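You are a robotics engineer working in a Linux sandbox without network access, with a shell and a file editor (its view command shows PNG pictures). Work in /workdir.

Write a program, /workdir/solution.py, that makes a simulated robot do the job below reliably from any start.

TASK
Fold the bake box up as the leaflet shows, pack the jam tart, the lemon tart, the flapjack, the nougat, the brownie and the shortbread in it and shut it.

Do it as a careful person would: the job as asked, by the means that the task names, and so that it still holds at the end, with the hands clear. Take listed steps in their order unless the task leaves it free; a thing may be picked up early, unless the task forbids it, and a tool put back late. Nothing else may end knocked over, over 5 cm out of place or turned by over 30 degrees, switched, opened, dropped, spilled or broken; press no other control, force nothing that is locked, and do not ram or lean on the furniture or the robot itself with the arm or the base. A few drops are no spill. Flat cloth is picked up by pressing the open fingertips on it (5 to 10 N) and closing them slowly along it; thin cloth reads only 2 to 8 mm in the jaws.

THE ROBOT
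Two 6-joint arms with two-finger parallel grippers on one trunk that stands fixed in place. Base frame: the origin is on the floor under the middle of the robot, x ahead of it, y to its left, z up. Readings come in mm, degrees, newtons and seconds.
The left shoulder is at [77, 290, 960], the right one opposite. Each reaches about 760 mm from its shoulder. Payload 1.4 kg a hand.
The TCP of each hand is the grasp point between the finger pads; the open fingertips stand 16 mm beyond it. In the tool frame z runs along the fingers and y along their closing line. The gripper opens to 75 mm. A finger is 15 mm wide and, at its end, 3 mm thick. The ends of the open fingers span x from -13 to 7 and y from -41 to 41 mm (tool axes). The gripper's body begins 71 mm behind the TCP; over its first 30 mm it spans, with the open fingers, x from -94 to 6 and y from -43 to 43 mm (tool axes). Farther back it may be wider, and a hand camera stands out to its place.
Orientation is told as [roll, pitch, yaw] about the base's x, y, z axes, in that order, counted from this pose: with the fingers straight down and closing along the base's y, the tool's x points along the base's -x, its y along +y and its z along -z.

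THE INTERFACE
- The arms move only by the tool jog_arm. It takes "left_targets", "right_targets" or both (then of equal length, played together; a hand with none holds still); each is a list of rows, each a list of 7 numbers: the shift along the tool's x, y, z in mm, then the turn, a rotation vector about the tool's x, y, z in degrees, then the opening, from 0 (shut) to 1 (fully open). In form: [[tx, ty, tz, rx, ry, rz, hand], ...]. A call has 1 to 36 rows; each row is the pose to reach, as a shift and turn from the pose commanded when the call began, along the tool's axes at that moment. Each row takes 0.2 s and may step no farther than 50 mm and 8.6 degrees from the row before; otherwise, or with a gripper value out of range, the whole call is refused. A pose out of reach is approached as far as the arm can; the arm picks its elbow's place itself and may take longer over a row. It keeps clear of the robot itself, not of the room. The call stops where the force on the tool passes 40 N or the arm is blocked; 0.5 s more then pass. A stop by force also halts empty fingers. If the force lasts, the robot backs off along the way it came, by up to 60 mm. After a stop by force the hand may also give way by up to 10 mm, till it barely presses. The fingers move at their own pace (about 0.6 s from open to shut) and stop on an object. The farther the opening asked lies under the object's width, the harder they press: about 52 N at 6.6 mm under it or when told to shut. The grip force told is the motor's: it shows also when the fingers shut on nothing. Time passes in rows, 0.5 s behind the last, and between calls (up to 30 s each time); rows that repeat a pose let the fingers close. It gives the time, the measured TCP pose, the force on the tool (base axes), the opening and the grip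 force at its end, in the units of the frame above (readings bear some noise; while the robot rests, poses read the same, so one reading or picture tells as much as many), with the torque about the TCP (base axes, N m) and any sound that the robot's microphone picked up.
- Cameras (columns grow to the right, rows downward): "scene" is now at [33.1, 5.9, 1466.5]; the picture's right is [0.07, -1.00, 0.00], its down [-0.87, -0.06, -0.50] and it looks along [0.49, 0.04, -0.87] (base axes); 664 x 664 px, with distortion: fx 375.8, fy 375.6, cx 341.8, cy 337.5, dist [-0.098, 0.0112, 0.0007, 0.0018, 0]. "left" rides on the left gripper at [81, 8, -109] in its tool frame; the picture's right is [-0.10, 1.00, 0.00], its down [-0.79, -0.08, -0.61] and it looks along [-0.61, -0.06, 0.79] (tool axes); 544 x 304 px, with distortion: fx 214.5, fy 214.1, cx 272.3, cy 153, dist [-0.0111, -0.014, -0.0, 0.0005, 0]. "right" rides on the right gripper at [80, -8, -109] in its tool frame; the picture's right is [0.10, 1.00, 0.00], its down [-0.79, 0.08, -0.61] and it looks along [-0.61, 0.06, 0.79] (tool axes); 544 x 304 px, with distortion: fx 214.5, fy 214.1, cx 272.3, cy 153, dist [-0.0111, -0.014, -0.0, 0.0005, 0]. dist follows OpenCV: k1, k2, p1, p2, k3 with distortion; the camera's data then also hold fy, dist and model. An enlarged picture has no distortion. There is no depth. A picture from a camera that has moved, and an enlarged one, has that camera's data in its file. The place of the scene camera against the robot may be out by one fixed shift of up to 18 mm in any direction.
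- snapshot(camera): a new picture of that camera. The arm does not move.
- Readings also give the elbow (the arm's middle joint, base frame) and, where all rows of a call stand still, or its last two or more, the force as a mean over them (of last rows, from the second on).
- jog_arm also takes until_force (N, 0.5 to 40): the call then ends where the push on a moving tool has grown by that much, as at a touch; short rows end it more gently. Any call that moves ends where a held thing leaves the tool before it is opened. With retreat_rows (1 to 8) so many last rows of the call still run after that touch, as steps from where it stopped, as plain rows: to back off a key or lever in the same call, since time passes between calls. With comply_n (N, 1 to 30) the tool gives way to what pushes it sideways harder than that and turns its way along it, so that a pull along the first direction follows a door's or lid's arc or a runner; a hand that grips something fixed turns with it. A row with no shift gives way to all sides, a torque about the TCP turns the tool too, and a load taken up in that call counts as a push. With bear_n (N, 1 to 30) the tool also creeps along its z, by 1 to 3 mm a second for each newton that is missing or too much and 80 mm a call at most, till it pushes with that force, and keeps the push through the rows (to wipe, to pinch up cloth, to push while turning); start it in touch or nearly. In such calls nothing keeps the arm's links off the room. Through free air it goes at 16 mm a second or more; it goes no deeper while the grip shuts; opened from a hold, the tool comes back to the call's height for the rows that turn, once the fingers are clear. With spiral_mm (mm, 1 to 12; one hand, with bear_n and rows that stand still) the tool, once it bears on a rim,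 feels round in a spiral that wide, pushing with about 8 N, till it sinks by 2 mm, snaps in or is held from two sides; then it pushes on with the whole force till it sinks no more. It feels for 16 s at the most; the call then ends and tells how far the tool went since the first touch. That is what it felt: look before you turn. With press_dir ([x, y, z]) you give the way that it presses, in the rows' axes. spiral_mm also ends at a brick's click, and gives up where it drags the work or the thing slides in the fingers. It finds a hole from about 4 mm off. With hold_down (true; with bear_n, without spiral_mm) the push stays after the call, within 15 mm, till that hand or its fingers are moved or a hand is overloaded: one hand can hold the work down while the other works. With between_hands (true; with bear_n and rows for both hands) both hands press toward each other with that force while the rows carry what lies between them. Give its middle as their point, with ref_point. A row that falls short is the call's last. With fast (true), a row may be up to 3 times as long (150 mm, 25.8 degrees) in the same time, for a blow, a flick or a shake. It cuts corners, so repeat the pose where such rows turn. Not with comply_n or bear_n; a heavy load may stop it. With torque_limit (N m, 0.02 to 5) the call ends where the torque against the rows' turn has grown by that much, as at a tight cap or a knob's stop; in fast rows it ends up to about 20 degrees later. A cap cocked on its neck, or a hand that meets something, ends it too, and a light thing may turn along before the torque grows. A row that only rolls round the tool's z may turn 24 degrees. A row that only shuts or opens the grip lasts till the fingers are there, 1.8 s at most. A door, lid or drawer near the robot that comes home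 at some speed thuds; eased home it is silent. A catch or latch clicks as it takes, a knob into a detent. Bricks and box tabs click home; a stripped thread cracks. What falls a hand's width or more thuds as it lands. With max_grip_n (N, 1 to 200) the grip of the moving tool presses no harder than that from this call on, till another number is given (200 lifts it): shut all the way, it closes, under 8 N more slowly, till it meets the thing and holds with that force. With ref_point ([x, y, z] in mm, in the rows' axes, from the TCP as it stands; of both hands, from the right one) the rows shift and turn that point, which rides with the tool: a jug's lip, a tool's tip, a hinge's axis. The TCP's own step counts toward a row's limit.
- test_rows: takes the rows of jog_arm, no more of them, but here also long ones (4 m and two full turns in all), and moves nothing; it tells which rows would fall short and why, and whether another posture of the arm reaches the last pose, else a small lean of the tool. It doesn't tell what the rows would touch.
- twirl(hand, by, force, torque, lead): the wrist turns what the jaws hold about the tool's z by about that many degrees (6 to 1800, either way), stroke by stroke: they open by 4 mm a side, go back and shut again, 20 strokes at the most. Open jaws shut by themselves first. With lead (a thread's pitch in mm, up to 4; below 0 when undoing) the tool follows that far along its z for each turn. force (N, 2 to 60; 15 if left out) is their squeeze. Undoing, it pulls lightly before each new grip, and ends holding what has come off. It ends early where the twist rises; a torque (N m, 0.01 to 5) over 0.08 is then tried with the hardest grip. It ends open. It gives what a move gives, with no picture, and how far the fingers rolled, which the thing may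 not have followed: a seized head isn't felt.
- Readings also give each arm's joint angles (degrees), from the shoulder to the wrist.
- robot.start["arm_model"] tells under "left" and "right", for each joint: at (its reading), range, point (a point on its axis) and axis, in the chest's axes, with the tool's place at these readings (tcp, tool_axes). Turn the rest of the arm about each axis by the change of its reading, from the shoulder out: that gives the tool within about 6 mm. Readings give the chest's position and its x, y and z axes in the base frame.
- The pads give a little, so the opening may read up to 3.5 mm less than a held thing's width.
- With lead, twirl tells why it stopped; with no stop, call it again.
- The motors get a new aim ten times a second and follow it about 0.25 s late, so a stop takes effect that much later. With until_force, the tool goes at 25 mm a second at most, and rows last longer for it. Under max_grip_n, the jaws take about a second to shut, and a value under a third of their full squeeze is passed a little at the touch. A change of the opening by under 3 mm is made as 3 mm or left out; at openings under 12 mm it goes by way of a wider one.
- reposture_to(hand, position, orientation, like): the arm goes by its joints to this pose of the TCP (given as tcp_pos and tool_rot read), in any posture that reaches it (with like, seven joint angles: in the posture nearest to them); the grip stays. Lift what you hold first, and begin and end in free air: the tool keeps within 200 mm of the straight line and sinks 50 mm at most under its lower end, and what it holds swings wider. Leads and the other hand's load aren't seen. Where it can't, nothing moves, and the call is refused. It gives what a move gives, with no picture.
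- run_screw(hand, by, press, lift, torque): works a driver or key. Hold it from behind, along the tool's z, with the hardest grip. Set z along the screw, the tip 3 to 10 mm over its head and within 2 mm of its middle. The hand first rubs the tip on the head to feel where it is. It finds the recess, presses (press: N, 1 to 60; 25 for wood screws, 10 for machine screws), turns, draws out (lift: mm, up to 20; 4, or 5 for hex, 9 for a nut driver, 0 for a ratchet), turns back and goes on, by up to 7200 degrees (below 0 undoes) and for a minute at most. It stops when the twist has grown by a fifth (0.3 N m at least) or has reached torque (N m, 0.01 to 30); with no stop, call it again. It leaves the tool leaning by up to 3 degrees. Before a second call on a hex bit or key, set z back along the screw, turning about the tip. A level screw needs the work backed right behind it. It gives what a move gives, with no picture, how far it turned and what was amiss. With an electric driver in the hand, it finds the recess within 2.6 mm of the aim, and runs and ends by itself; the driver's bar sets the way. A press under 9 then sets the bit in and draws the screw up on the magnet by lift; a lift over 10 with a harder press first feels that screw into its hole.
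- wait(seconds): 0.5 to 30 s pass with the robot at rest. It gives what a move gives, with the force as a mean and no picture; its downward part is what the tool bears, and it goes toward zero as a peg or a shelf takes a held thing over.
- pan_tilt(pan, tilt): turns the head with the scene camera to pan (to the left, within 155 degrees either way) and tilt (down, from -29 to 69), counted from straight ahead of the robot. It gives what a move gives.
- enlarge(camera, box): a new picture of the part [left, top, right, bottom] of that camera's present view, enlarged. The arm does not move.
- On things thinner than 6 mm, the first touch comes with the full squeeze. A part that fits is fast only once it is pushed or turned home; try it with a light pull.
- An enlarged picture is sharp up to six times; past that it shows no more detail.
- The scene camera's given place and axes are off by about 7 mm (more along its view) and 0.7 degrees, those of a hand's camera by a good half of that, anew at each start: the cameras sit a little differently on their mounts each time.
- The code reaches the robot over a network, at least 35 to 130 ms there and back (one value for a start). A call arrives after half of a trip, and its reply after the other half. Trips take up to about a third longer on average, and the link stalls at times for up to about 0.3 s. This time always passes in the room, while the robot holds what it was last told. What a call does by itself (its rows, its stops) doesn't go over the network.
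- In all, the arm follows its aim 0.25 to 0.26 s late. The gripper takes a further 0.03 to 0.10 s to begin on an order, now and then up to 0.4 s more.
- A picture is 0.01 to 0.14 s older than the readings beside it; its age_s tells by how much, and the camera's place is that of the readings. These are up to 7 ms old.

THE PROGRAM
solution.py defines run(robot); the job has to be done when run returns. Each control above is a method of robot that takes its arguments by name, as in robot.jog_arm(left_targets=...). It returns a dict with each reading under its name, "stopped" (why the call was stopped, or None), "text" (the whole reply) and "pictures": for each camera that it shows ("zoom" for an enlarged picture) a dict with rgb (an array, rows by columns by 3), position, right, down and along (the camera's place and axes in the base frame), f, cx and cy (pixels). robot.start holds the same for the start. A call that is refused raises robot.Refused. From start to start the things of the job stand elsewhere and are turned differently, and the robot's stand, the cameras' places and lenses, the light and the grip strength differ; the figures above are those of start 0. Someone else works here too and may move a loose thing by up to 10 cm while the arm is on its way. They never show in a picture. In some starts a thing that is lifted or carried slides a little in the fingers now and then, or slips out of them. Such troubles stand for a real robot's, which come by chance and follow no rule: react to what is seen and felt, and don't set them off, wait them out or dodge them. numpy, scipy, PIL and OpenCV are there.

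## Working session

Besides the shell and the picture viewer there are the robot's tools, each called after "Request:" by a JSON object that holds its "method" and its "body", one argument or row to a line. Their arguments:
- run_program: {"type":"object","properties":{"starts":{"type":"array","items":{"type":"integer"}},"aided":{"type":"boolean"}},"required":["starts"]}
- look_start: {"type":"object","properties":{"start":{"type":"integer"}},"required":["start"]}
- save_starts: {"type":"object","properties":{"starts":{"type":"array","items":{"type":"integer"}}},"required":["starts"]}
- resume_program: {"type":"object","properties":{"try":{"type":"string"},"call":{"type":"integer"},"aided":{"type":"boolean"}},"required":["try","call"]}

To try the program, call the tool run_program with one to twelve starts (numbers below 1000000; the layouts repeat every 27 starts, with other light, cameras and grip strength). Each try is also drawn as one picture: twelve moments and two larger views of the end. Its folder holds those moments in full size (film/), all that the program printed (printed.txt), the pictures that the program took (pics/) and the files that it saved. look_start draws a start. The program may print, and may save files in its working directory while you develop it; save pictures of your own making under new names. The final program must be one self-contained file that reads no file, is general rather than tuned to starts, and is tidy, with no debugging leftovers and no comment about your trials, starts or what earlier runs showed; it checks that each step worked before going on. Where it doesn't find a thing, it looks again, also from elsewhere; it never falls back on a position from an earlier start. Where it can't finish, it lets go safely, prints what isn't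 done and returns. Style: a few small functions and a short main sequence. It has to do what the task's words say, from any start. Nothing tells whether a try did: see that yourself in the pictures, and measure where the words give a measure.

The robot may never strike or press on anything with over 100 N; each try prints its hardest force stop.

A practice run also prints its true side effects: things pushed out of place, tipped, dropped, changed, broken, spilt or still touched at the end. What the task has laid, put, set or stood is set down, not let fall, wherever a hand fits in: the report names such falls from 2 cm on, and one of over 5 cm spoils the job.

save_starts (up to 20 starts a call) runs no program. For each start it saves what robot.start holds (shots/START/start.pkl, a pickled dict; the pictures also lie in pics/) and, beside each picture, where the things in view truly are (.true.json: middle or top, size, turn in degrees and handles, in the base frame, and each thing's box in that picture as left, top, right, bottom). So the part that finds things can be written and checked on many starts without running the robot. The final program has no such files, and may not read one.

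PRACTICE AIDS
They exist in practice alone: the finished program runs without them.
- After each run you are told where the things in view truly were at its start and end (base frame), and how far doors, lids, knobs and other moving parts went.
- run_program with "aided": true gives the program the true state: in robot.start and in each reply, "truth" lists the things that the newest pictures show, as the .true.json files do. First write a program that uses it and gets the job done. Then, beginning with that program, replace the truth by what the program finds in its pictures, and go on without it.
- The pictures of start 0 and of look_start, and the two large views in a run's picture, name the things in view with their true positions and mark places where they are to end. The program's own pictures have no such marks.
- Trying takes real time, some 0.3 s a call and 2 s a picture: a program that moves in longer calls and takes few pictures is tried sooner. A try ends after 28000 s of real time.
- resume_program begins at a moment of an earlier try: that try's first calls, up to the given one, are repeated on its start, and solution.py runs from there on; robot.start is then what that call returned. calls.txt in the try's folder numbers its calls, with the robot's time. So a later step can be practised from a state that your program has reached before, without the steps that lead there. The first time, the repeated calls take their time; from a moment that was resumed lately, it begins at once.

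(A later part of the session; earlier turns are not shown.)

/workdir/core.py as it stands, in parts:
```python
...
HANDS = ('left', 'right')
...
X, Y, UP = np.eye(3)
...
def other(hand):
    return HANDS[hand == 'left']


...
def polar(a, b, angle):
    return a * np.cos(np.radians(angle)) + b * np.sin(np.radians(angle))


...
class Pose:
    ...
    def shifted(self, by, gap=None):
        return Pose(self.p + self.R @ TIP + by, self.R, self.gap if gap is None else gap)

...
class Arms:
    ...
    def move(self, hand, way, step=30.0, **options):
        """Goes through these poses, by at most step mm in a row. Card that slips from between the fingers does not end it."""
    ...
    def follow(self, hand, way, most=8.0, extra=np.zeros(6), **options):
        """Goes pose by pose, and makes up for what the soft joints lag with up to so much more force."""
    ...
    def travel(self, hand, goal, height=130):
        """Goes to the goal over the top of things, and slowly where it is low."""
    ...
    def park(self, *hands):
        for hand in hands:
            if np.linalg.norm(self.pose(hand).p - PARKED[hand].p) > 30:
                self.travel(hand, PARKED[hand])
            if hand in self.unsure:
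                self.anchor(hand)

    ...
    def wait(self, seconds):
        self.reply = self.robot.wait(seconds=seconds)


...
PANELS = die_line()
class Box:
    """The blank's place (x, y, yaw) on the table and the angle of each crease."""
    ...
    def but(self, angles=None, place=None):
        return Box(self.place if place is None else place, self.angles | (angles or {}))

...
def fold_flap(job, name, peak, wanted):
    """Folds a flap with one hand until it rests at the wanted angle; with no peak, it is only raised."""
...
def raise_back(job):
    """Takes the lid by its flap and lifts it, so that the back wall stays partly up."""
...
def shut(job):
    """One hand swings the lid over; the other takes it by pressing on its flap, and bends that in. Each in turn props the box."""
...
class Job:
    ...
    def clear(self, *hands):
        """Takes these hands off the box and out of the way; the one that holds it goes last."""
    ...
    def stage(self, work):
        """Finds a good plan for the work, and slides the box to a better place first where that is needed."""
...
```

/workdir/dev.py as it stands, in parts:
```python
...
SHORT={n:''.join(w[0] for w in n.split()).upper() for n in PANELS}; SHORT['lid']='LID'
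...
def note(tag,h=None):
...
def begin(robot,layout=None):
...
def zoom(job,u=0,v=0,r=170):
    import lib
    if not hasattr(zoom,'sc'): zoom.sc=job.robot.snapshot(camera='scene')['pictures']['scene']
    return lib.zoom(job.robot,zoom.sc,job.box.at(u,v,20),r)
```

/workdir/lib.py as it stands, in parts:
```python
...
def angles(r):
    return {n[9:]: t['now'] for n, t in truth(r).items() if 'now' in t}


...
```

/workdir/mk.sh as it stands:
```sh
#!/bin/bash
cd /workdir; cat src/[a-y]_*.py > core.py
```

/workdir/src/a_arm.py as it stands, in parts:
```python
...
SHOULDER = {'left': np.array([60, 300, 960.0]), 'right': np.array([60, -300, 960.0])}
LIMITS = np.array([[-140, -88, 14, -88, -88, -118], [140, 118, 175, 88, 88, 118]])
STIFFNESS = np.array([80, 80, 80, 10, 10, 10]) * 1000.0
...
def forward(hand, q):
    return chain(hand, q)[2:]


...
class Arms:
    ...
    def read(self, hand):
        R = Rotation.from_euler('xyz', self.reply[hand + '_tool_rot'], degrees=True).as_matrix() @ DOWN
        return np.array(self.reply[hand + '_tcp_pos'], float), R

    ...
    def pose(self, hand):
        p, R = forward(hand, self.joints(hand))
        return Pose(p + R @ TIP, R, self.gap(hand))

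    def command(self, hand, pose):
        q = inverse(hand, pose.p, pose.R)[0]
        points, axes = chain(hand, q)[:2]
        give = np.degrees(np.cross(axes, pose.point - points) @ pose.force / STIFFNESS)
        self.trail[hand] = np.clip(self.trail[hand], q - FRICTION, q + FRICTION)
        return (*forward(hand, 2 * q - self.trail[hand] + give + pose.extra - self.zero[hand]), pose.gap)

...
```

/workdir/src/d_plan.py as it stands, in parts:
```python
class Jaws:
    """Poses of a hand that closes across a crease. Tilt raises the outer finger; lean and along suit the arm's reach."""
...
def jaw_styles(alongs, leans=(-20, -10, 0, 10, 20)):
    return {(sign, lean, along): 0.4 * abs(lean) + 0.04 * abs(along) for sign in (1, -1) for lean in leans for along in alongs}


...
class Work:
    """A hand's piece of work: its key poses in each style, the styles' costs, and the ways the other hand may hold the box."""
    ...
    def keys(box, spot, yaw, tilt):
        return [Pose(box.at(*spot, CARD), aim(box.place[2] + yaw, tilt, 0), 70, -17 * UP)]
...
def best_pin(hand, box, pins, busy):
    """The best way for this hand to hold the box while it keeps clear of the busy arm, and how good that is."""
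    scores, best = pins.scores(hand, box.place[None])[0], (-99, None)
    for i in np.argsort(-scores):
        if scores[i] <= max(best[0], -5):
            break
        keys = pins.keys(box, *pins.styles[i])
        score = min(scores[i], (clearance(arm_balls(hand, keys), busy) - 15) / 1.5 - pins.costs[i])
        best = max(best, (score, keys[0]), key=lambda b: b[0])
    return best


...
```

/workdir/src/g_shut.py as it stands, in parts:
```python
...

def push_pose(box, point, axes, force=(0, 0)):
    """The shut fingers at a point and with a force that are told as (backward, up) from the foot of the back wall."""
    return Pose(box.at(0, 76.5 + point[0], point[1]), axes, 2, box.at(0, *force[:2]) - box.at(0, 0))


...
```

```bash
cd /workdir; cat src/c_see.py; cat my/exp_shut.py; cat solution.py; cat mont.py; cat my/lay.py; ls my runs | head -150
```

```text
def edge_table():
    """Points along the panels' edges and slots: their panel, place and way out, and whether the card is cut there."""
    rows = []
    slots = [np.array([(u, -66.7), (u + 35, -66.7), (u + 35, -71.6), (u, -71.6)]) for u in (-68, 33)]
    for index, outline in [(i, panel[3]) for i, panel in enumerate(PANELS.values())] + [(0, slot) for slot in slots]:
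        for a, b in zip(outline, np.roll(outline, -1, 0)):
            count, out = int(np.linalg.norm(b - a) / 6), unit(np.array([b[1] - a[1], a[0] - b[0]]))
            for point in a + np.outer((np.arange(count) + 0.5) / max(count, 1), b - a):
                beyond = [i for i, panel in enumerate(PANELS.values())
                          if cv2.pointPolygonTest(panel[3].astype('f4'), point + out, False) > 0]
                rows.append((index, (*point, 0), (*out, 0), beyond in ([], [index]), beyond == [index]))
    return [np.array(column) for column in zip(*rows)]


EDGE_PANEL, EDGE_POINT, EDGE_OUT, EDGE_CUT, EDGE_SLOT = edge_table()
CONVEX = [ConvexHull(panel[3]).equations for panel in PANELS.values()]


def edges(box):
    """The edge points of the box, their ways out and their panels' normals."""
    R, t = (np.array(x)[EDGE_PANEL] for x in zip(*map(box.frame, PANELS)))
    return (R @ EDGE_POINT[..., None])[..., 0] + t, (R @ EDGE_OUT[..., None])[..., 0], R[..., 2]


def first_hit(box, eye, points):
    """How far along the ray to each point the box is met: 1 at the point, infinite where it is missed."""
    nearest = np.full(len(points), np.inf)
    for name, sides in zip(PANELS, CONVEX):
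        R, t = box.frame(name)
        start, rays = (eye - t) @ R, (points - eye) @ R
        far = -start[2] / np.where(rays[:, 2] == 0, 1e-9, rays[:, 2])
        inside = ((start + far[:, None] * rays)[:, :2] @ sides[:, :2].T + sides[:, 2]).max(1) < 0.3
        nearest = np.where(inside & (far > 0), np.minimum(nearest, far), nearest)
    return nearest


class View:
    """A picture and its camera's true place. white is high on card and low on wood and cut edges."""

    def __init__(self, picture, eye, axes):
        self.picture, self.eye, self.axes = picture, eye, axes
        self.rgb = gaussian_filter(picture['rgb'].astype('f4'), (0.7, 0.7, 0))
        self.white = (self.rgb[..., 2] + 4) / (self.rgb[..., 0] + 35)

    def moved(self, by, pivot):
        """This view with its camera shifted by by[:3] and turned by by[3:] about the pivot."""
        view, R = copy.copy(self), spun(by[3:])
        view.eye, view.axes = pivot + by[:3] + R @ (self.eye - pivot), self.axes @ R.T
        return view

    def depth(self, points):
        return (points - self.eye) @ self.axes[2]

    def project(self, points):
        x, y, z = np.moveaxis((points - self.eye) @ self.axes.T, -1, 0)
        x, y = np.clip([x, y] / np.maximum(z, 1), -1.7, 1.7)
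        k1, k2, p1, p2, _ = self.picture.get('dist', np.zeros(5))
        r2, f = x * x + y * y, self.picture['f']
        k = 1 + k1 * r2 + k2 * r2 * r2
        x, y = x * k + 2 * p1 * x * y + p2 * (r2 + 2 * x * x), y * k + p1 * (r2 + 2 * y * y) + 2 * p2 * x * y
        return np.stack([x * f + self.picture['cx'], y * self.picture.get('fy', f) + self.picture['cy']], -1)

    def sample(self, pixels, image=None):
        return map_coordinates(self.white if image is None else image, np.moveaxis(pixels[..., ::-1], -1, 0), order=1, cval=np.nan)

    def blank_out(self, groups):
        """Leaves out what these groups of points cover."""
        mask = np.zeros(self.white.shape, 'u1')
        for points in groups:
            if np.sum(self.depth(points) > 25) > 2:
                cv2.fillConvexPoly(mask, cv2.convexHull(self.project(points[self.depth(points) > 25]).astype('i4')), 1)
        self.white = np.where(cv2.dilate(mask, np.ones((11, 11))) > 0, np.nan, self.white)


class Borders:
    """The places where a view should show white card ending, at a cut edge or against the table."""

    def __init__(self, view, box, names=PANELS, outline_only=False):
        points, outs, normals = edges(box)
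        wanted = np.isin(EDGE_PANEL, [list(PANELS).index(name) for name in names])
        index = np.tile(np.nonzero(wanted & (view.depth(points) > 40) & (outline_only <= ~EDGE_SLOT))[0], 2)
        face = np.repeat([CARD / 2, -CARD / 2], len(index) // 2)
        points, outs, normals = points[index] + face[:, None] * normals[index], outs[index], normals[index]
        far = np.linalg.norm(points - view.eye, axis=1)[:, None]
        rays, pixel = (points - view.eye) / far, far / view.picture['f']
        runs = np.cross(outs, normals)
        across = unit(np.cross(rays, runs))
        across *= np.sign(np.sum(across * (outs * -np.sum(rays * normals, 1)[:, None] + normals * np.sum(rays * outs, 1)[:, None]), 1)
                          * face)[:, None]
        cut = EDGE_CUT[index] & (-np.sum(rays * outs, 1) * CARD > 1.2 * pixel[:, 0]) & (not outline_only)
        facing = np.sum(rays * normals, 1) * face < 0
        inner, here, outer = (first_hit(box, view.eye, points + k * across) for k in (-3, 0, 4))
        keep = np.isfinite(inner) & (np.minimum(inner, here) > 1 - 14 / far[:, 0])
        keep &= np.where(EDGE_SLOT[index], face > 0, cut | (facing & np.isinf(outer)))
        self.index, self.face, self.points = index[keep], face[keep], points[keep]
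        self.pixels = view.project(self.points)
        along = unit(view.project(self.points + runs[keep]) - self.pixels + 1e-9)[:, ::-1] * [1, -1]
        self.normals = along * np.sign(np.sum(along * (view.project(self.points + across[keep]) - self.pixels), 1))[:, None]

    def at(self, box):
        points, _, normals = edges(box)
        return points[self.index] + self.face[:, None] * normals[self.index]

    def find(self, view, reach):
        """How far off the clearest drop in whiteness lies, in pixels, and how clear it is; nan where hidden."""
        steps = np.arange(-reach - 1.5, reach + 1.6, 0.5)
        profile = view.sample(self.pixels[:, None] + steps[:, None] * self.normals[:, None])
        drops, steps = profile[:, :-4] - profile[:, 4:], steps[2:-2]
        best = np.nan_to_num(drops * np.exp(-0.5 * (steps / (reach + 1)) ** 2))[:, 1:-1].argmax(1) + 1
        a, b, c = (drops[np.arange(len(best)), best + k] for k in (-1, 0, 1))
        return steps[best] + 0.25 * np.clip((a - c) / np.minimum(a - 2 * b + c, -1e-6), -2, 2), b + 0 * profile.sum(1)

    def evidence(self, view, reach=1.5):
        """For each border point in sight, from 1 where the picture shows it to -0.6 where it does not."""
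        drops = self.find(view, reach)[1]
        return np.clip(drops[np.isfinite(drops)] / 0.05 - 0.8, -0.6, 1)


def search_place(view, box, span, turn_span, step, names=PANELS):
    """The place near the box's own at which its outline fits the view best."""
    borders = Borders(view, box, names, outline_only=True)
    points, outs = borders.points[::2] - box.at(0, 0), edges(box)[1][borders.index[::2]]
    offsets = np.arange(-span, span + 0.1, step)
    shifts = np.array(list(itertools.product(offsets, offsets, [0])))
    best = (-np.inf, box.place)
    for yaw in np.arange(-turn_span, turn_span + 0.1, step / 2.5):
        R = turn(UP, yaw)
        inner, outer = (view.sample(view.project((points + k * outs) @ R.T + box.at(0, 0) + shifts[:, None])) for k in (-step, step))
        scores = np.nansum(np.clip(inner - outer, -0.15, 0.15), 1) - 2e-3 * (np.linalg.norm(shifts, axis=1) + abs(yaw))
        best = max(best, (scores.max(), box.place + shifts[scores.argmax()] + yaw * UP), key=lambda b: b[0])
    return box.but(place=best[1])


def search_angle(view, box, options):
    """Of these options for some creases' angles, the one that fits the view best."""
    names = family(next(iter(options[0])))
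    return box.but(max(options, key=lambda angles: Borders(view, box.but(angles), names).evidence(view).sum()))


def refine(view, box, pivot, slack, loose=(), names=PANELS, reaches=(6, 4, 2.5, 1.5)):
    """Fits the box's place, the loose creases and, within its slack, the camera's pose to the borders in the view."""
    def state(x):
        return view.moved(x[3:9], pivot), box.but({n: box.angles[n] + a for n, a in zip(loose, x[9:])}, box.place + x[:3])
    spread = np.r_[slack, [5] * len(loose)] + 1e-3
    x = np.zeros(len(spread))
    for reach in reaches:
        borders = Borders(*state(x), names)
        offsets, drops = borders.find(state(x)[0], reach)
        good = drops > 0.04

        def misfit(x):
            camera, model = state(x)
            errors = np.sum((camera.project(borders.at(model)) - borders.pixels) * borders.normals, 1) - offsets
            return np.r_[np.arcsinh(errors[good] * 3 / reach) * reach / 6, x / spread]
        x = least_squares(misfit, x, x_scale=spread, max_nfev=5).x
    return state(x)


def agreement(view, box, names=PANELS):
    """The share of the borders in sight that the view confirms; 0 when too few are in sight."""
    evidence = Borders(view, box, names).evidence(view)
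    return np.mean(evidence > 0) if len(evidence) > 25 else 0.0
import sys; sys.path.insert(0,'/workdir')
from dev import *
def run(robot):
    job=begin(robot,18); A=job.arms
    job.box=Box([307,206,-29],{n:90 for n in PANELS if n not in('base','back wall','lid')})
    A.park(*HANDS); job.look(None); job.look_at_food()
    try:
        raise_back(job)
        job.clear(*HANDS); job.look(None); zoom(job,0,50,220)
        for name in FOOD: pack(job,name)
        job.clear(*HANDS); job.look(None); zoom(job,0,50,220)
        shut(job)
    except Trouble as e: print(e)
    job.clear(*HANDS); job.look(None); zoom(job); print({SHORT[n]:round(a) for n,a in job.box.angles.items()})
import sys; sys.path.insert(0,'/workdir')
from dev import *
def run(robot):
    A=Arms(robot); A.park(*HANDS)
    robot.enlarge(camera='scene',box=[250,40,350,140]);robot.enlarge(camera='scene',box=[260,50,470,240]); robot.enlarge(camera='scene',box=[340,100,460,230]); robot.enlarge(camera='scene',box=[260,100,380,230])
#!/usr/bin/env python3
"""mont.py RUN [patterns...] [-w width] [-c cols]  -> my/v.jpg"""
import sys, glob, cv2, numpy as np, os
a=sys.argv[1:]; w=500; c=3
if '-w' in a: i=a.index('-w'); w=int(a[i+1]); del a[i:i+2]
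if '-c' in a: i=a.index('-c'); c=int(a[i+1]); del a[i:i+2]
runs=sorted(glob.glob('/workdir/runs/*'),key=lambda r:int(os.path.basename(r).split('_')[0]))
fs=[]
for tok in a[0].split(','):
    run=runs[int(tok)] if tok.startswith('-') else [r for r in runs if int(os.path.basename(r).split('_')[0])==int(tok)][0]
    for p in (a[1:] or ['pics/*zoom.png']):
        sl=None
        if '@' in p: p,sl=p.split('@')
        g=sorted(glob.glob(run+'/'+p))
        fs+=eval('g[%s]'%sl) if sl else g
ims=[]
for f in fs:
    im=cv2.imread(f); im=cv2.resize(im,(w,int(im.shape[0]*w/im.shape[1])),interpolation=cv2.INTER_AREA)
    cv2.putText(im,(f.split('/')[3][:3]+' ' if ',' in a[0] else '')+os.path.basename(f)[:-4],(3,14),0,.5,(0,255,0),1); ims.append(im)
rows=[]
for i in range(0,len(ims),c):
    r=ims[i:i+c]; h=max(x.shape[0] for x in r)
    r=[np.pad(x,((0,h-x.shape[0]),(0,0),(0,0))) for x in r]
    r=np.hstack(r); rows.append(np.pad(r,((0,0),(0,w*min(c,len(ims))-r.shape[1]),(0,0))))
cv2.imwrite('/workdir/my/v.jpg',np.vstack(rows),[cv2.IMWRITE_JPEG_QUALITY,90]); print(run,len(ims))
import json,glob,numpy as np
FOOD=('jam tart','lemon tart','flapjack','nougat','brownie','shortbread')
def layout(s):
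    T={}
    for f in sorted(glob.glob(f'/workdir/shots/{s}/pics/*.true.json')):
        d=json.load(open(f))
        for t in (d if isinstance(d,list) else d['things']): T[t['name']]=t
    return T
if __name__=='__main__':
    for s in range(27):
        T=layout(s); f=lambda n:[round(x) for x in (*T[n]['centre'][:2],T[n]['yaw'])] if n in T else None
        P=np.array([T[n]['centre'][:2] for n in FOOD if n in T])
        print(s,f('bake box'),f('baking tray'),len(P),P.min(0),P.max(0),[(n,f(n)) for n,v in T.items() if not n.startswith('bak') and n not in FOOD])
my:
cal.pkl
cal1.py
cal2.py
cal3.py
draw.py
exp_fold.py
exp_roll.py
exp_shut.py
f2.py
f3.py
feas.py
kin.py
lay.py
m0.jpg
m1.jpg
m2.jpg
ov.py
rect.png
rect.py
src_v1
t1.py
t2.py
t3.py
t4.py
t5.py
t6.py
t7.py
tips.py
top.py
v.jpg
v1.jpg

runs:
003_start0
004_start0
005_start18
006_start18
007_start18
008_start18
009_start18
010_start18
011_start18
012_start18
013_start18
014_start18
015_start18
016_start18
016_start2
016_start45
017_start18
018_start18
019_start18
020_start18
021_start18
022_start18
023_start18
024_start18
025_start18
025_start2
026_start18
027_start18
028_start18
029_start18
030_start18
031_start18
031_start2
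032_start2
033_start18
033_start2
034_start18
034_start2
035_start2
036_start18
036_start2
037_start18
038_start18
039_start18
040_start18
041_start18
041_start2
042_start18
043_start18
044_start18
045_start18
046_start18
047_start18
048_start18
049_start18
050_start18
051_start18
052_start18
053_start18
054_start18
055_start18
056_start18
057_start18
058_start18
059_start18
```

View /workdir/start0/pics/000_scene.png

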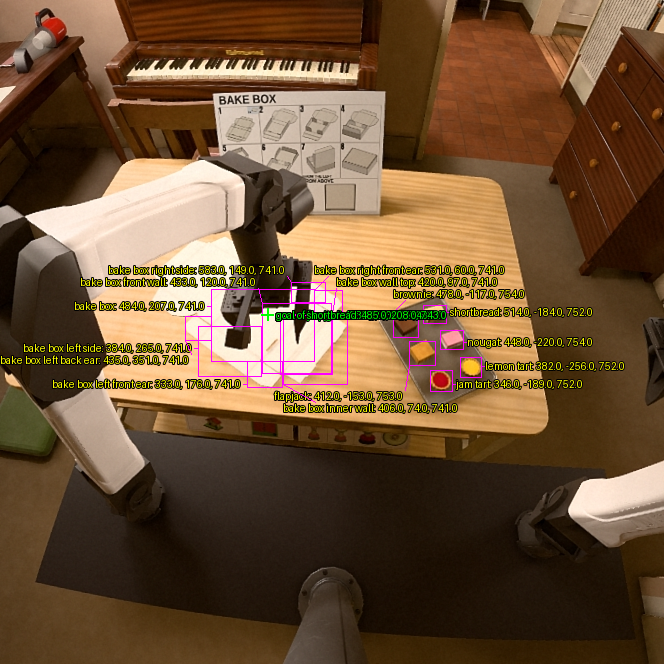

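```bash
cd /workdir; ls runs/059_start18/pics; ./mont.py 59 'pics/*zoom.png@1:2' -w 900 -c 1; tail -5 runs/054_start18/calls.txt; sed -n 270,276p runs/054_start18/calls.txt
```

```text
000_left.json
000_left.png
000_right.json
000_right.png
000_scene.json
000_scene.png
006_zoom.json
006_zoom.png
007_zoom.json
007_zoom.png
008_zoom.json
008_zoom.png
009_zoom.json
009_zoom.png
/workdir/runs/059_start18 1
335 867.9 s jog_arm
336 868.0 s snapshot
337 872.6 s jog_arm
338 872.7 s snapshot
339 872.8 s enlarge
270 699.4 s jog_arm
271 704.8 s jog_arm
272 707.0 s jog_arm
273 708.2 s jog_arm
274 708.3 s snapshot
275 710.7 s jog_arm
276 712.7 s jog_arm
```

View /workdir/my/v.jpg

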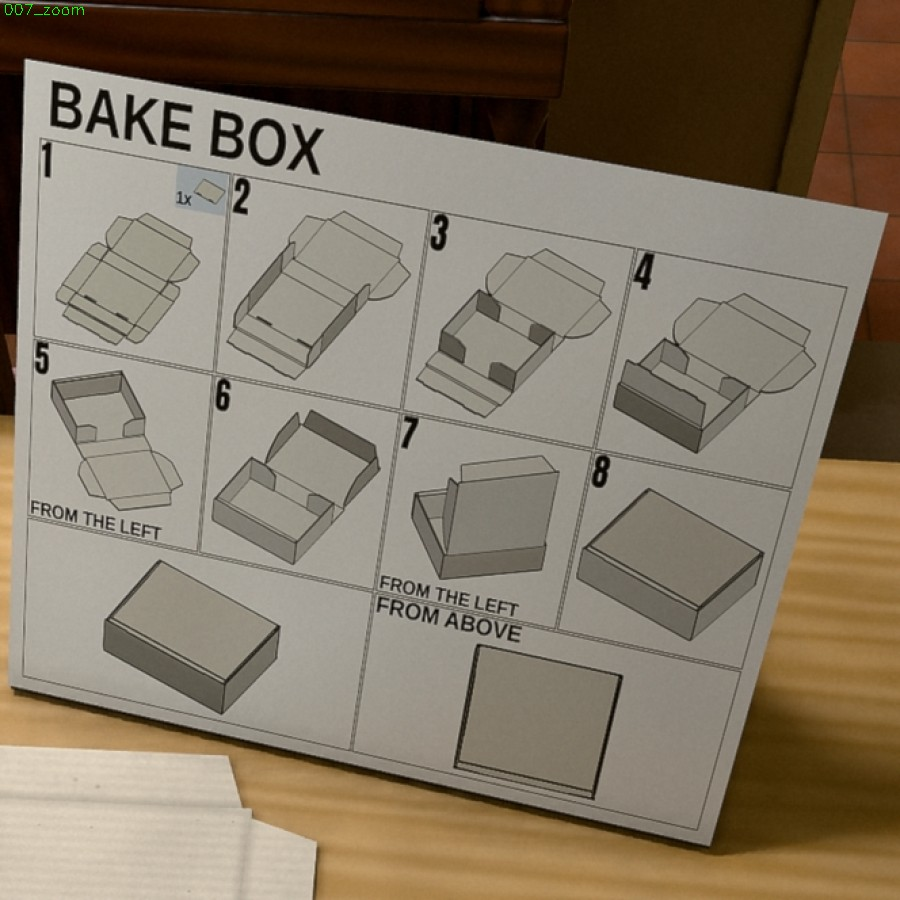

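```bash
cd /workdir; ./mk.sh; cat > solution.py <<'EOF'
import sys; sys.path.insert(0,'/workdir')
from dev import *
def run(robot):
    job=begin(robot,18); A=job.arms
    job.box=Box([334,155,0],{n:90 for n in PANELS if n not in('base','back wall','lid','left lid wing','right lid wing')}).but({'lid flap':58})
    A.park(*HANDS); job.look(None); job.look_at_food()
    try:
        for n in ('left lid wing','right lid wing'): fold_flap(job,n,150,86)
        raise_back(job)
        job.clear(*HANDS); job.look(None); zoom(job,0,50,220)
        shut(job)
    except Trouble as e: print(e)
    job.clear(*HANDS); job.look(None); zoom(job); print({SHORT[n]:round(a) for n,a in job.box.angles.items()})
EOF
```

```text
(no output)
```

Request:
{"method": "resume_program", "body": {
  "try": "054_start18",
  "call": 274,
  "aided": true
}}

```text
start 18: the program crashed; ended at 895 s after 69 calls; force stops 0; side effects: none; picture: runs/060_start18/film.png
truly, at the start (base frame, mm): bake box middle [405.0, 189.0, 741.0], turned -89.0 degrees; jam tart middle [385.0, -54.0, 752.0], turned -176.0 degrees; bake box inside top [407.0, 189.0, 743.0], turned -89.0 degrees; lemon tart middle [309.0, -53.0, 752.0], turned 172.0 degrees; flapjack middle [384.0, -129.0, 753.0], turned -177.0 degrees; nougat middle [308.0, -128.0, 754.0], turned 176.0 degrees; brownie middle [383.0, -204.0, 754.0], turned -173.0 degrees; shortbread middle [307.0, -203.0, 752.0], turned 174.0 degrees; baking tray middle [346.0, -129.0, 744.0], turned 179.0 degrees; bake box right front ear middle [304.0, 72.0, 741.0], turned to -0.0 degrees (shut 90.0, open 0.0); bake box front wall middle [305.0, 187.0, 741.0], turned to -0.0 degrees (shut 90.0, open 0.0); bake box right side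 middle [407.0, 73.0, 741.0], turned to 0.0 degrees (shut 90.0, open 0.0); bake box wall top middle [278.0, 186.0, 741.0], turned to -0.0 degrees (shut 90.0, open 0.0); bake box inner wall middle [251.0, 186.0, 741.0], turned to 0.0 degrees (shut 90.0, open 0.0); bake box right back ear middle [507.0, 75.0, 741.0], turned to 0.0 degrees (shut 90.0, open 0.0); bake box left front ear middle [300.0, 302.0, 741.0], turned to -0.0 degrees (shut 90.0, open 0.0)
truly, at the end (base frame, mm): bake box middle [308.0, 162.0, 742.0], turned -11.0 degrees; jam tart middle [385.0, -54.0, 752.0], turned -176.0 degrees; bake box inside top [309.0, 163.0, 743.0], turned -11.0 degrees; lemon tart middle [309.0, -53.0, 752.0], turned 172.0 degrees; flapjack middle [384.0, -129.0, 753.0], turned -177.0 degrees; nougat middle [308.0, -128.0, 754.0], turned 176.0 degrees; brownie middle [383.0, -204.0, 754.0], turned -173.0 degrees; shortbread middle [307.0, -203.0, 752.0], turned 174.0 degrees; bake box left lid wing middle [263.0, 373.0, 759.0], turned to 93.3 degrees (shut 90.0, open 0.0); bake box lid flap middle [363.0, 433.0, 758.0], turned to 57.4 degrees (shut 90.0, open 0.0); bake box lid middle [347.0, 353.0, 742.0], turned to 0.0 degrees (shut 90.0, open 0.0); bake box left back ear middle [259.0, 247.0, 765.0], turned to 89.4 degrees (shut 90.0, open 0.0); bake box right lid wing middle [433.0, 339.0, 759.0], turned to 89.7 degrees (shut 90.0, open 0.0); bake box back wall middle [328.0, 260.0, 742.0], turned to -0.0 degrees (shut 90.0, open 0.0); baking tray middle [346.0, -129.0, 744.0], turned 179.0 degrees; bake box left side middle [219.0, 180.0, 765.0], turned to 90.0 degrees (shut 90.0, open 0.0)
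truly, parts that move: bake box right front ear turns from 90 (shut) to 0 (open) degrees: -0 at the start, -0 to 89.6 on the way, 89.6 at the end; bake box front wall turns from 90 (shut) to 0 (open) degrees: -0 at the start, -0 to 90 on the way, 89.4 at the end; bake box right side turns from 90 (shut) to 0 (open) degrees: 0 at the start, 0 to 89.8 on the way, 89.7 at the end; bake box wall top turns from 90 (shut) to 0 (open) degrees: -0 at the start, -0 to 94.6 on the way, 94.6 at the end; bake box inner wall turns from 90 (shut) to 0 (open) degrees: 0 at the start, 0 to 99.8 on the way, 84.5 at the end; bake box right back ear turns from 90 (shut) to 0 (open) degrees: 0 at the start, 0 to 89 on the way, 88.9 at the end; bake box left front ear turns from 90 (shut) to 0 (open) degrees: -0 at the start, -0 to -0 on the way, -0 at the end; bake box lid flap turns from 90 (shut) to 0 (open) degrees: 0 at the start, 0 to 107.6 on the way, 57.4 at the end
714   look LF 58 LBE 90 RBE 89 LS 90 [334 156   0   0] 
714 plan -12 -> 21 [array([310., 210., -30.]), 'left', ('right side', 1, 0)]   
720   look [-1.8  0.8 -2.1] RS 90 RFE 90 WT 95 IW 84 FW 89  
728   slid  [312 207 -29   0] g 2.8 f 7
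731   look   
731 plan 20 left (1, -10, 0)   
741   look [-2.3 -0.7 -1.5]   
752   stroke 30.5/30.0 chord 63.0 LLW 8  g 54.7 f 0
755   look   
765   stroke 31.2/30.0 chord 55.0 LLW 72 [310 207 -30   0] g 49.0 f 4
768   look LLW 38  
784   over 23.6 [-0.5, 2.6, 28.0] LLW 160  g 22.3 f 0
788   look LLW 93  
788 plan 25 left (-1, 0, 0)   
793   look [-1.9 -1.7 -2.1]   
804   stroke 30.1/30.0 chord 62.6 RLW 8  g 54.5 f 0
808   look   
818   stroke 29.3/30.0 chord 54.3 RLW 71  g 48.3 f 4
822   look RLW 37  
837   over 23.4 [3.1, -1.6, 26.4] RLW 154  g 22.5 f 0
842   look RLW 90 [308 208 -29   0] 
842 plan 14 -> 24 [array([310., 190., -10.]), 'left', ('right side', 1, 0)]   
855   look [-1.4 -0.9 -1.9]   
864   slid  [317 188 -10   0] g 2.8 f 9
866   look   
866 plan 24 left (-1, 0, 0)   
884 STOP left hand out of reach, approached as far as the arm can: row 8 (row 8: joint 4 at its end   g 45.1 f 0
the left arm was stopped: its way is out of reach
895 STOP right hand out of reach, approached as far as the arm can: row 24 (row 24: joint 4 at its   [308 162 -11   0] g 72.9 f 0
Traceback (most recent call last):
  File "solution.py", line 13, in run
    job.clear(*HANDS); job.look(None); zoom(job); print({SHORT[n]:round(a) for n,a in job.box.angles.items()})
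    ~~~~~~~~~^^^^^^^^
  File "/workdir/core.py", line 1087, in clear
    self.arms.park(holder)
    ~~~~~~~~~~~~~~^^^^^^^^
  File "/workdir/core.py", line 274, in park
    self.travel(hand, PARKED[hand])
    ~~~~~~~~~~~^^^^^^^^^^^^^^^^^^^^
  File "/workdir/core.py", line 268, in travel
    self.move(hand, way, 45)
    ~~~~~~~~~^^^^^^^^^^^^^^^
  File "/workdir/core.py", line 228, in move
    raise Trouble(f"the {hand} arm was stopped: {stop or 'its way is out of reach'}")
core.Trouble: the right arm was stopped: its way is out of reach
```

```bash
cd /workdir; python3 - <<'EOF'
import re
s=open('src/a_arm.py').read()
s=s.replace("return (*forward(hand, 2 * q - self.trail[hand] + give + pose.extra - self.zero[hand]), pose.gap)","return (*forward(hand, np.clip(2 * q - self.trail[hand] + give + pose.extra - self.zero[hand], *LIMITS)), pose.gap)")
s=s.replace("[-140, -88, 14, -88","[-140, -88, 24, -88")
open('src/a_arm.py','w').write(s)
EOF
./mk.sh; grep -n " 86[4-7]\.\| 84[0-3]\." runs/060_start18/calls.txt; cat > solution.py <<'EOF'
import sys; sys.path.insert(0,'/workdir')
from dev import *
def run(robot):
    job=begin(robot,18); A=job.arms
    job.box=Box([317,188,-10],{n:90 for n in PANELS if n not in('base','back wall','lid')}).but({'lid flap':58})
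    A.park(*HANDS); job.look(None); job.look_at_food()
    try:
        raise_back(job)
        job.clear(*HANDS); job.look(None); zoom(job,0,50,220)
        shut(job)
    except Trouble as e: print(e)
    job.clear(*HANDS); job.look(None); zoom(job); print({SHORT[n]:round(a) for n,a in job.box.angles.items()})
EOF
```

```text
326:326 840.5 s jog_arm
327:327 841.5 s jog_arm
328:328 841.5 s snapshot
334:334 865.7 s jog_arm
335:335 865.8 s snapshot
```

Request:
{"method": "resume_program", "body": {
  "try": "060_start18",
  "call": 335,
  "aided": true
}}

```text
start 18: the program ran to its end; ended at 1024 s after 88 calls; force stops 0; side effects: none; picture: runs/061_start18/film.png
truly, at the start (base frame, mm): bake box middle [405.0, 189.0, 741.0], turned -89.0 degrees; jam tart middle [385.0, -54.0, 752.0], turned -176.0 degrees; bake box inside top [407.0, 189.0, 743.0], turned -89.0 degrees; lemon tart middle [309.0, -53.0, 752.0], turned 172.0 degrees; flapjack middle [384.0, -129.0, 753.0], turned -177.0 degrees; nougat middle [308.0, -128.0, 754.0], turned 176.0 degrees; brownie middle [383.0, -204.0, 754.0], turned -173.0 degrees; shortbread middle [307.0, -203.0, 752.0], turned 174.0 degrees; baking tray middle [346.0, -129.0, 744.0], turned 179.0 degrees; bake box right front ear middle [304.0, 72.0, 741.0], turned to -0.0 degrees (shut 90.0, open 0.0); bake box front wall middle [305.0, 187.0, 741.0], turned to -0.0 degrees (shut 90.0, open 0.0); bake box right side middle [407.0, 73.0, 741.0], turned to 0.0 degrees (shut 90.0, open 0.0); bake box wall top middle [278.0, 186.0, 741.0], turned to -0.0 degrees (shut 90.0, open 0.0); bake box inner wall middle [251.0, 186.0, 741.0], turned to 0.0 degrees (shut 90.0, open 0.0); bake box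 right back ear middle [507.0, 75.0, 741.0], turned to 0.0 degrees (shut 90.0, open 0.0); bake box left front ear middle [300.0, 302.0, 741.0], turned to -0.0 degrees (shut 90.0, open 0.0)
truly, at the end (base frame, mm): bake box middle [339.0, 85.0, 741.0], turned -11.0 degrees; jam tart middle [385.0, -54.0, 752.0], turned -176.0 degrees; bake box inside top [339.0, 86.0, 743.0], turned -11.0 degrees; lemon tart middle [309.0, -53.0, 752.0], turned 172.0 degrees; flapjack middle [384.0, -129.0, 753.0], turned -177.0 degrees; nougat middle [308.0, -128.0, 754.0], turned 176.0 degrees; brownie middle [383.0, -204.0, 754.0], turned -173.0 degrees; shortbread middle [307.0, -203.0, 752.0], turned 174.0 degrees; bake box left lid wing middle [273.0, 201.0, 853.0], turned to 93.0 degrees (shut 90.0, open 0.0); bake box lid flap middle [360.0, 198.0, 930.0], turned to 58.0 degrees (shut 90.0, open 0.0); bake box lid middle [361.0, 202.0, 847.0], turned to 33.9 degrees (shut 90.0, open 0.0); bake box left back ear middle [289.0, 169.0, 765.0], turned to 89.1 degrees (shut 90.0, open 0.0); bake box right lid wing middle [443.0, 169.0, 853.0], turned to 89.4 degrees (shut 90.0, open 0.0); bake box back wall middle [356.0, 176.0, 759.0], turned to 47.4 degrees (shut 90.0, open 0.0); baking tray middle [346.0, -129.0, 744.0], turned 179.0 degrees; bake box left side middle [249.0, 102.0, 765.0], turned to 90.0 degrees (shut 90.0, open 0.0)
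truly, parts that move: bake box right front ear turns from 90 (shut) to 0 (open) degrees: -0 at the start, -0 to 89.6 on the way, 89.6 at the end; bake box front wall turns from 90 (shut) to 0 (open) degrees: -0 at the start, -0 to 89.4 on the way, 89.4 at the end; bake box right side turns from 90 (shut) to 0 (open) degrees: 0 at the start, 0 to 89.8 on the way, 89.7 at the end; bake box wall top turns from 90 (shut) to 0 (open) degrees: -0 at the start, -0 to 94.6 on the way, 94.5 at the end; bake box inner wall turns from 90 (shut) to 0 (open) degrees: 0 at the start, 0 to 84.6 on the way, 84.6 at the end; bake box right back ear turns from 90 (shut) to 0 (open) degrees: 0 at the start, 0 to 92.8 on the way, 89 at the end; bake box left front ear turns from 90 (shut) to 0 (open) degrees: -0 at the start, -0 to 89.6 on the way, 89.6 at the end; bake box lid flap turns from 90 (shut) to 0 (open) degrees: 57.6 at the start, 45.7 to 90.8 on the way, 58 at the end
873   look LLW 93 LF 58 LBE 90 RLW 90 LS 90 RBE 89 [317 188 -10   0] 
873 plan 24 left (-1, 0, 0)   
888   look [-0.3  0.2 -0.8] IW 84 FW 89 WT 95 RS 90  
892   pinched LFE 90  g 2.5 f 14
905   lifted LF 61 LID 12  g 2.5 f 15
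909   look LF 58  
922   look LID -0 BW 22  
922 plan 9 -> 20 [array([350., 170., -10.]), 'left', ('right side', 1, 0)]   
931   look [-2.3  0.  -2. ]   
940   slid  [358 168 -10   0] g 2.8 f 13
942   look   
942 plan 20 left (0, -60, 30)   
963   look [-0.4 -3.  -2.6]   
974   look LID 59 BW 91 LBE 93 [356 164  -9  17] 
979   look LID 44 LF 46 BW 88 LBE 90 [347 130 -10   0] 
983   look LF 59 LID 49  
989   look   
991   look BW 83 LF 78 LID 66  
991 (64, 75) [0.  7.9 2.9]   
992   look LF 91 LID 68  
992 (66, 92) [-0.4  6.7  4. ]   
993   look BW 50 LID 34 [344 102 -10   0] 
993 (68, 108) [6.3 9.9 5.8]   
994   look   
994 (70, 112) [4.4 6.3 5.5]   
995   look   
995 (75, 112) [1.9 3.6 2.9]   
996   look   
996 (80, 110) [2.5 4.2 4.7]   
997   look   
997 (81, 110) [1.4 2.8 2.6]   
1000   look  [343 100 -10   0] 
1003   look   
1005   look   
1007   look   
1023   look LF 58 BW 47 [339  85 -11   0] 
{'B': 0, 'FW': 89, 'WT': 94, 'IW': 85, 'BW': 47, 'LID': 34, 'LF': 58, 'LS': 90, 'LFE': 90, 'LBE': 89, 'LLW': 93, 'RS': 90, 'RFE': 90, 'RBE': 89, 'RLW': 89}
```

```bash
cd /workdir; ./mont.py 61 'pics/*zoom.png@:8' -w 380 -c 4
```

```text
/workdir/runs/061_start18 8
```

View /workdir/my/v.jpg

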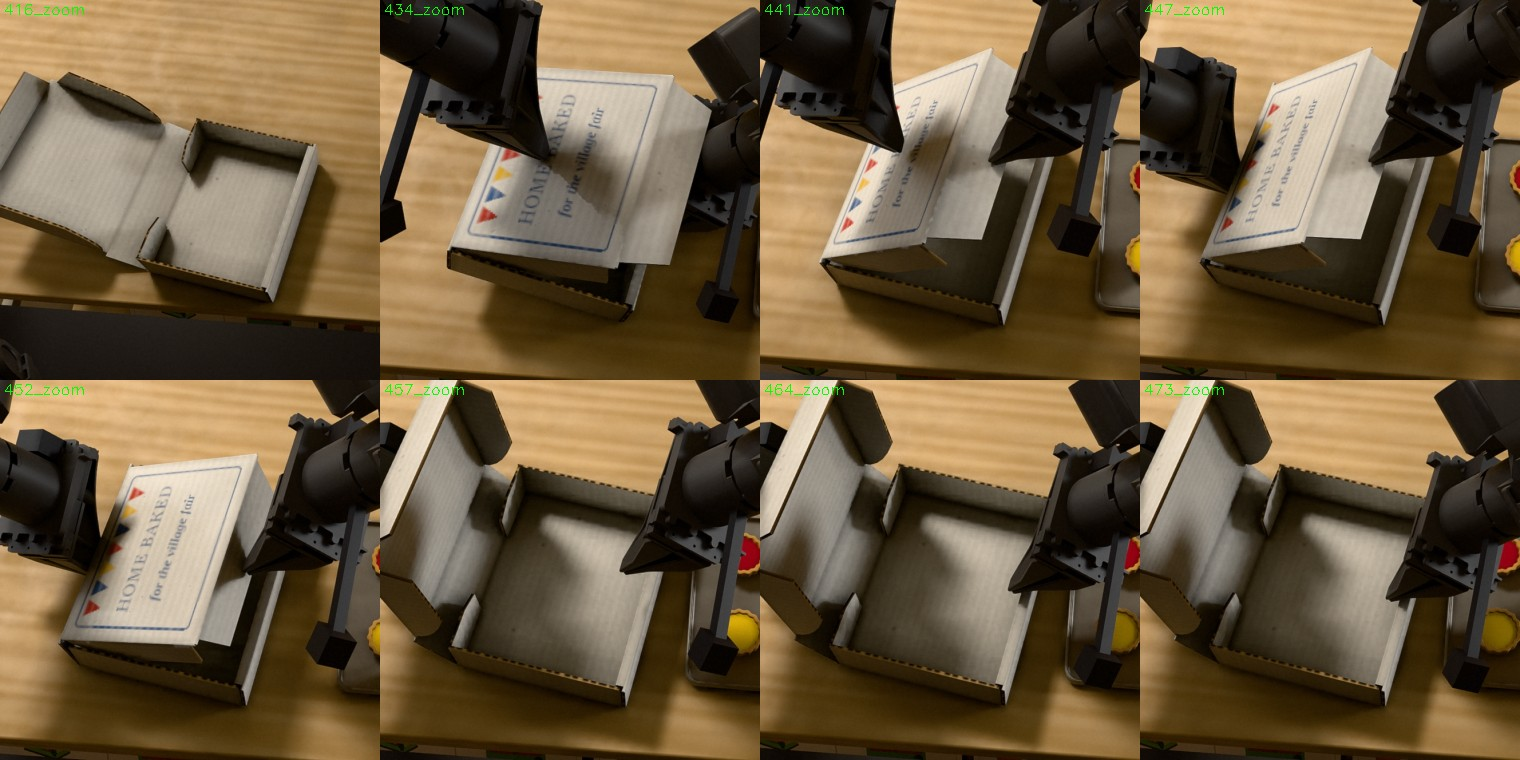

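```bash
cd /workdir; python3 - <<'EOF'
s=open('src/g_shut.py').read()
i=s.index('def push_pose')
s=s[:i]+'''def lid_pose(jaws, lid, gap=72, force=0):
    """The inner finger holds the lid at this angle, and the outer one is behind the back wall."""
    along = np.interp(lid, [0, 55, 66, 90], [122, 60, 53, 48])
    tip = 50 * Y + along * polar(Y, X, lid)
    return jaws(*tip[:2], -30, gap, ((130 / along + force) * polar(X, Y, min(lid + 15, 80)))[:2])


def swing_way(box, jaws):
    """The inner finger pushes the lid's end until the back wall stands. Then it wipes down the lid, so that the box does not tip."""
    way = []
    for wall, back, below in [(box.angles['back wall'], 45, 28), *np.linspace((box.angles['back wall'], 10, 28), (85 - box.angles['lid'], 5, 22), 10)]:
        tip = 47.2 * polar(-X, Y, wall) + 143.3 * polar(-X, Y, wall + box.angles['lid']) - [back, below, 0]
        way.append(jaws(tip[0], max(tip[1], 12), -30, np.clip(2 * tip[1] - 20, 6, 72)))
    return way + [lid_pose(jaws, lid) for lid in np.linspace(5, 55, 11)]


def shut_work(box):
    def rear_keys(box, *style):
        jaws = Jaws(box, 'back wall', *style)
        return swing_way(box, jaws)[::5] + [lid_pose(jaws, 90)]

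    def front_keys(box, *style):
        jaws = Jaws(box, 'front wall', *style)
        return [jaws(-6, 36, -30, 72), jaws(14, 56, -22, 72), jaws(25, 95, -22, 72)]
    return Work(box, rear_keys, jaw_styles((-20, 0, 20)), PANELS, Work(box, front_keys, jaw_styles((-20, 0, 20)), PANELS))


def shut(job):
    """One hand swings the lid over and holds it; the other props the box, then bends the lid flap in and presses the lid home."""
    arms = job.arms
    rear, style, pin = job.stage(shut_work(job.box))
    front = other(rear)
    ahead = Jaws(job.box, 'front wall', *pin.style)
    arms.travel(front, ahead(-30, 50, -30, 72), 100)
    job.look(front)
    ahead, behind = Jaws(job.box, 'front wall', *pin.style), Jaws(job.box, 'back wall', *style)
    arms.follow(front, [ahead(-68, 6, -30, 72, finger=1)] * 2, 2)
    arms.move(front, [ahead(-68, 0, -30, 72, (0, force), finger=1) for force in (0, 12)], 10)
    arms.travel(rear, swing_way(job.box, behind)[0], 200)
    arms.move(rear, swing_way(job.box, behind), 10)
    job.look(None); zoom(job)
    arms.move(front, [ahead(-68, 0, -30, 72, finger=1), ahead(-30, 50, -26, 72), ahead(-30, 57, -22, 72)], 10)
    lag = arms.follow(rear, [lid_pose(behind, lid, gap) for lid, gap in ((58, 72), (62, 72), (65, 64), (65, 58))], 4)
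    job.look(None); zoom(job)
    x = np.zeros(6)
    for inward, force in ((-15, 0), (-5, 1), (5, 2), (12, 3), (12, 3)):
        x = arms.follow(front, [pose := ahead(inward, 57, -22, 72, (force, 0))], 4, x)
        job.look(None)
        note('%s %s' % (inward, arms.pose(front).p - pose.p))
    zoom(job)
    for lid in (69, 73, 77, 81, 83, 83):
        lag = arms.follow(rear, [pose := lid_pose(behind, lid, 58, 2)], 12, lag)
        job.look(None)
        note('%s %s' % (lid, arms.pose(rear).p - pose.p))
    zoom(job)
    arms.move(front, [ahead(-15, 60, -22, 72), ahead(-15, 100, -22, 72), ahead(25, 100, -22, 72)], 12)
    job.look(None)
    for force in (3, 8, 16):
        arms.move(front, [ahead(22, 50, -22, 72, (0, force))] * 3, 8)
        job.look(None)
    zoom(job)
    arms.wait(20)
    arms.move(rear, [lid_pose(behind, 90, 72).shifted(height * UP) for height in (10, 50)], 10)
    job.look(None)
    arms.move(front, [ahead(22, 50, -22, 72), ahead(22, 100, -22, 72)], 8)
    job.look(None)
'''
open('src/g_shut.py','w').write(s)
s=open('src/d_plan.py').read()
s=s.replace("""        best = max(best, (score, keys[0]), key=lambda b: b[0])""","""        keys[0].style = pins.styles[i]
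        best = max(best, (score, keys[0]), key=lambda b: b[0])""")
open('src/d_plan.py','w').write(s)
EOF
./mk.sh; grep -n " 92[1-3]\.\| 94[1-2]\." runs/061_start18/calls.txt; cat > solution.py <<'EOF'
import sys; sys.path.insert(0,'/workdir')
from dev import *
def run(robot):
    job=begin(robot,18); A=job.arms
    job.box=Box([317,188,-10],{n:90 for n in PANELS if n not in('base','back wall','lid')}).but({'lid flap':58,'back wall':22})
    A.park(*HANDS); job.look(None); job.look_at_food()
    try:
        shut(job)
    except Trouble as e: print(e)
    job.clear(*HANDS); job.look(None); zoom(job); print({SHORT[n]:round(a) for n,a in job.box.angles.items()})
EOF
```

```text
358:358 921.9 s jog_arm
359:359 921.9 s snapshot
360:360 922.0 s snapshot
361:361 922.1 s enlarge
366:366 941.9 s jog_arm
367:367 942.0 s snapshot
```

Request:
{"method": "resume_program", "body": {
  "try": "061_start18",
  "call": 358,
  "aided": true
}}

```text
start 18: the program ran to its end; ended at 1038 s after 71 calls; force stops 0; side effects: none; picture: runs/062_start18/film.png
truly, at the start (base frame, mm): bake box middle [405.0, 189.0, 741.0], turned -89.0 degrees; jam tart middle [385.0, -54.0, 752.0], turned -176.0 degrees; bake box inside top [407.0, 189.0, 743.0], turned -89.0 degrees; lemon tart middle [309.0, -53.0, 752.0], turned 172.0 degrees; flapjack middle [384.0, -129.0, 753.0], turned -177.0 degrees; nougat middle [308.0, -128.0, 754.0], turned 176.0 degrees; brownie middle [383.0, -204.0, 754.0], turned -173.0 degrees; shortbread middle [307.0, -203.0, 752.0], turned 174.0 degrees; baking tray middle [346.0, -129.0, 744.0], turned 179.0 degrees; bake box right front ear middle [304.0, 72.0, 741.0], turned to -0.0 degrees (shut 90.0, open 0.0); bake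 box front wall middle [305.0, 187.0, 741.0], turned to -0.0 degrees (shut 90.0, open 0.0); bake box right side middle [407.0, 73.0, 741.0], turned to 0.0 degrees (shut 90.0, open 0.0); bake box wall top middle [278.0, 186.0, 741.0], turned to -0.0 degrees (shut 90.0, open 0.0); bake box inner wall middle [251.0, 186.0, 741.0], turned to 0.0 degrees (shut 90.0, open 0.0); bake box right back ear middle [507.0, 75.0, 741.0], turned to 0.0 degrees (shut 90.0, open 0.0); bake box left front ear middle [300.0, 302.0, 741.0], turned to -0.0 degrees (shut 90.0, open 0.0)
truly, at the end (base frame, mm): bake box middle [344.0, 126.0, 741.0], turned -1.0 degrees; jam tart middle [385.0, -54.0, 752.0], turned -176.0 degrees; bake box inside top [344.0, 128.0, 743.0], turned -1.0 degrees; lemon tart middle [308.0, -53.0, 752.0], turned 172.0 degrees; flapjack middle [384.0, -129.0, 753.0], turned -177.0 degrees; nougat middle [308.0, -128.0, 754.0], turned 176.0 degrees; brownie middle [383.0, -204.0, 754.0], turned -173.0 degrees; shortbread middle [307.0, -203.0, 752.0], turned 174.0 degrees; bake box left back ear middle [280.0, 200.0, 765.0], turned to 89.4 degrees (shut 90.0, open 0.0); bake box back wall middle [345.0, 204.0, 765.0], turned to 87.5 degrees (shut 90.0, open 0.0); bake box right back ear middle [410.0, 199.0, 765.0], turned to 89.4 degrees (shut 90.0, open 0.0); baking tray middle [346.0, -129.0, 744.0], turned 179.0 degrees; bake box left lid wing middle [258.0, 132.0, 767.0], turned to 92.8 degrees (shut 90.0, open 0.0); bake box lid middle [344.0, 133.0, 785.0], turned to 95.2 degrees (shut 90.0, open 0.0); bake box left side middle [253.0, 127.0, 765.0], turned to 90.0 degrees (shut 90.0, open 0.0); bake box right lid wing middle [431.0, 130.0, 767.0],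 turned to 89.6 degrees (shut 90.0, open 0.0)
truly, parts that move: bake box right front ear turns from 90 (shut) to 0 (open) degrees: -0 at the start, -0 to 89.6 on the way, 89.6 at the end; bake box front wall turns from 90 (shut) to 0 (open) degrees: -0 at the start, -0 to 89.4 on the way, 89.4 at the end; bake box right side turns from 90 (shut) to 0 (open) degrees: 0 at the start, 0 to 89.7 on the way, 89.7 at the end; bake box wall top turns from 90 (shut) to 0 (open) degrees: -0 at the start, -0 to 94.6 on the way, 94.3 at the end; bake box inner wall turns from 90 (shut) to 0 (open) degrees: 0 at the start, 0 to 84.8 on the way, 84.8 at the end; bake box right back ear turns from 90 (shut) to 0 (open) degrees: 0 at the start, 0 to 90.1 on the way, 89.4 at the end; bake box left front ear turns from 90 (shut) to 0 (open) degrees: -0 at the start, -0 to 89.6 on the way, 89.6 at the end; bake box back wall turns from 90 (shut) to 0 (open) degrees: -0.3 at the start, -0.3 to 90.6 on the way, 87.5 at the end
924   look LLW 93 LBE 90 RLW 90 BW 22 LS 90 RBE 89 [317 189 -10   0] 
924 plan 11 -> 25 [array([330., 130.,   0.]), 'left', ('right side', 1, 0)]   
932   look [-2.2  0.2 -1. ] RS 90 RFE 90 WT 95 IW 84 FW 89  
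940   slid  [339 128   0   1] g 2.8 f 13
942   look   
942 plan 25 left (1, 0, 0)   
954   look [-2.1  1.2 -0.4] LF 58  
972   look LID 53 BW 90  
979   look LID 64 [339 126   0   0] 
980   look   
980 -15 [-0.4  0.1 -0.8]   
982   look LF 61  
982 -5 [ 0.6 -1.7 -0.8]   
983   look LF 74 LFE 90  
983 5 [ 0.3 -5.9 -5.4]   
984   look LID 62 LF 91  
984 12 [-1.1 -1.8 -1.6]   
985   look   
985 12 [-1.2 -1.4 -1.8]   
986   look   
986 69 [-2.1  2.1  2.9]   
987   look LF 93  
987 73 [-1.9  1.4  6.1]   
988   look LF 96 [340 122   0   0] 
988 77 [-1.3 -1.6  8. ]   
989   look LID 63 [341 120   0   0] 
989 81 [-0.9 -4.2  9.1]   
990   look LF 107 LID 74  
990 83 [ 0.5 -5.8  2. ]   
990   look BW 89 LF 109 LID 82  
990 83 [ 1.2 -4.4 -3. ]   
994   look LID 95 LF 85 [344 125  -1   0] 
997   look   
999   look   
1001   look   
1024   look   
1029   look   
1038   look   
{'B': 0, 'FW': 89, 'WT': 94, 'IW': 85, 'BW': 88, 'LID': 95, 'LF': 84, 'LS': 90, 'LFE': 90, 'LBE': 89, 'LLW': 93, 'RS': 90, 'RFE': 90, 'RBE': 89, 'RLW': 90}
```

```bash
cd /workdir; ./mont.py 62 'pics/*zoom.png@-6:' -w 420 -c 3
```

```text
/workdir/runs/062_start18 6
```

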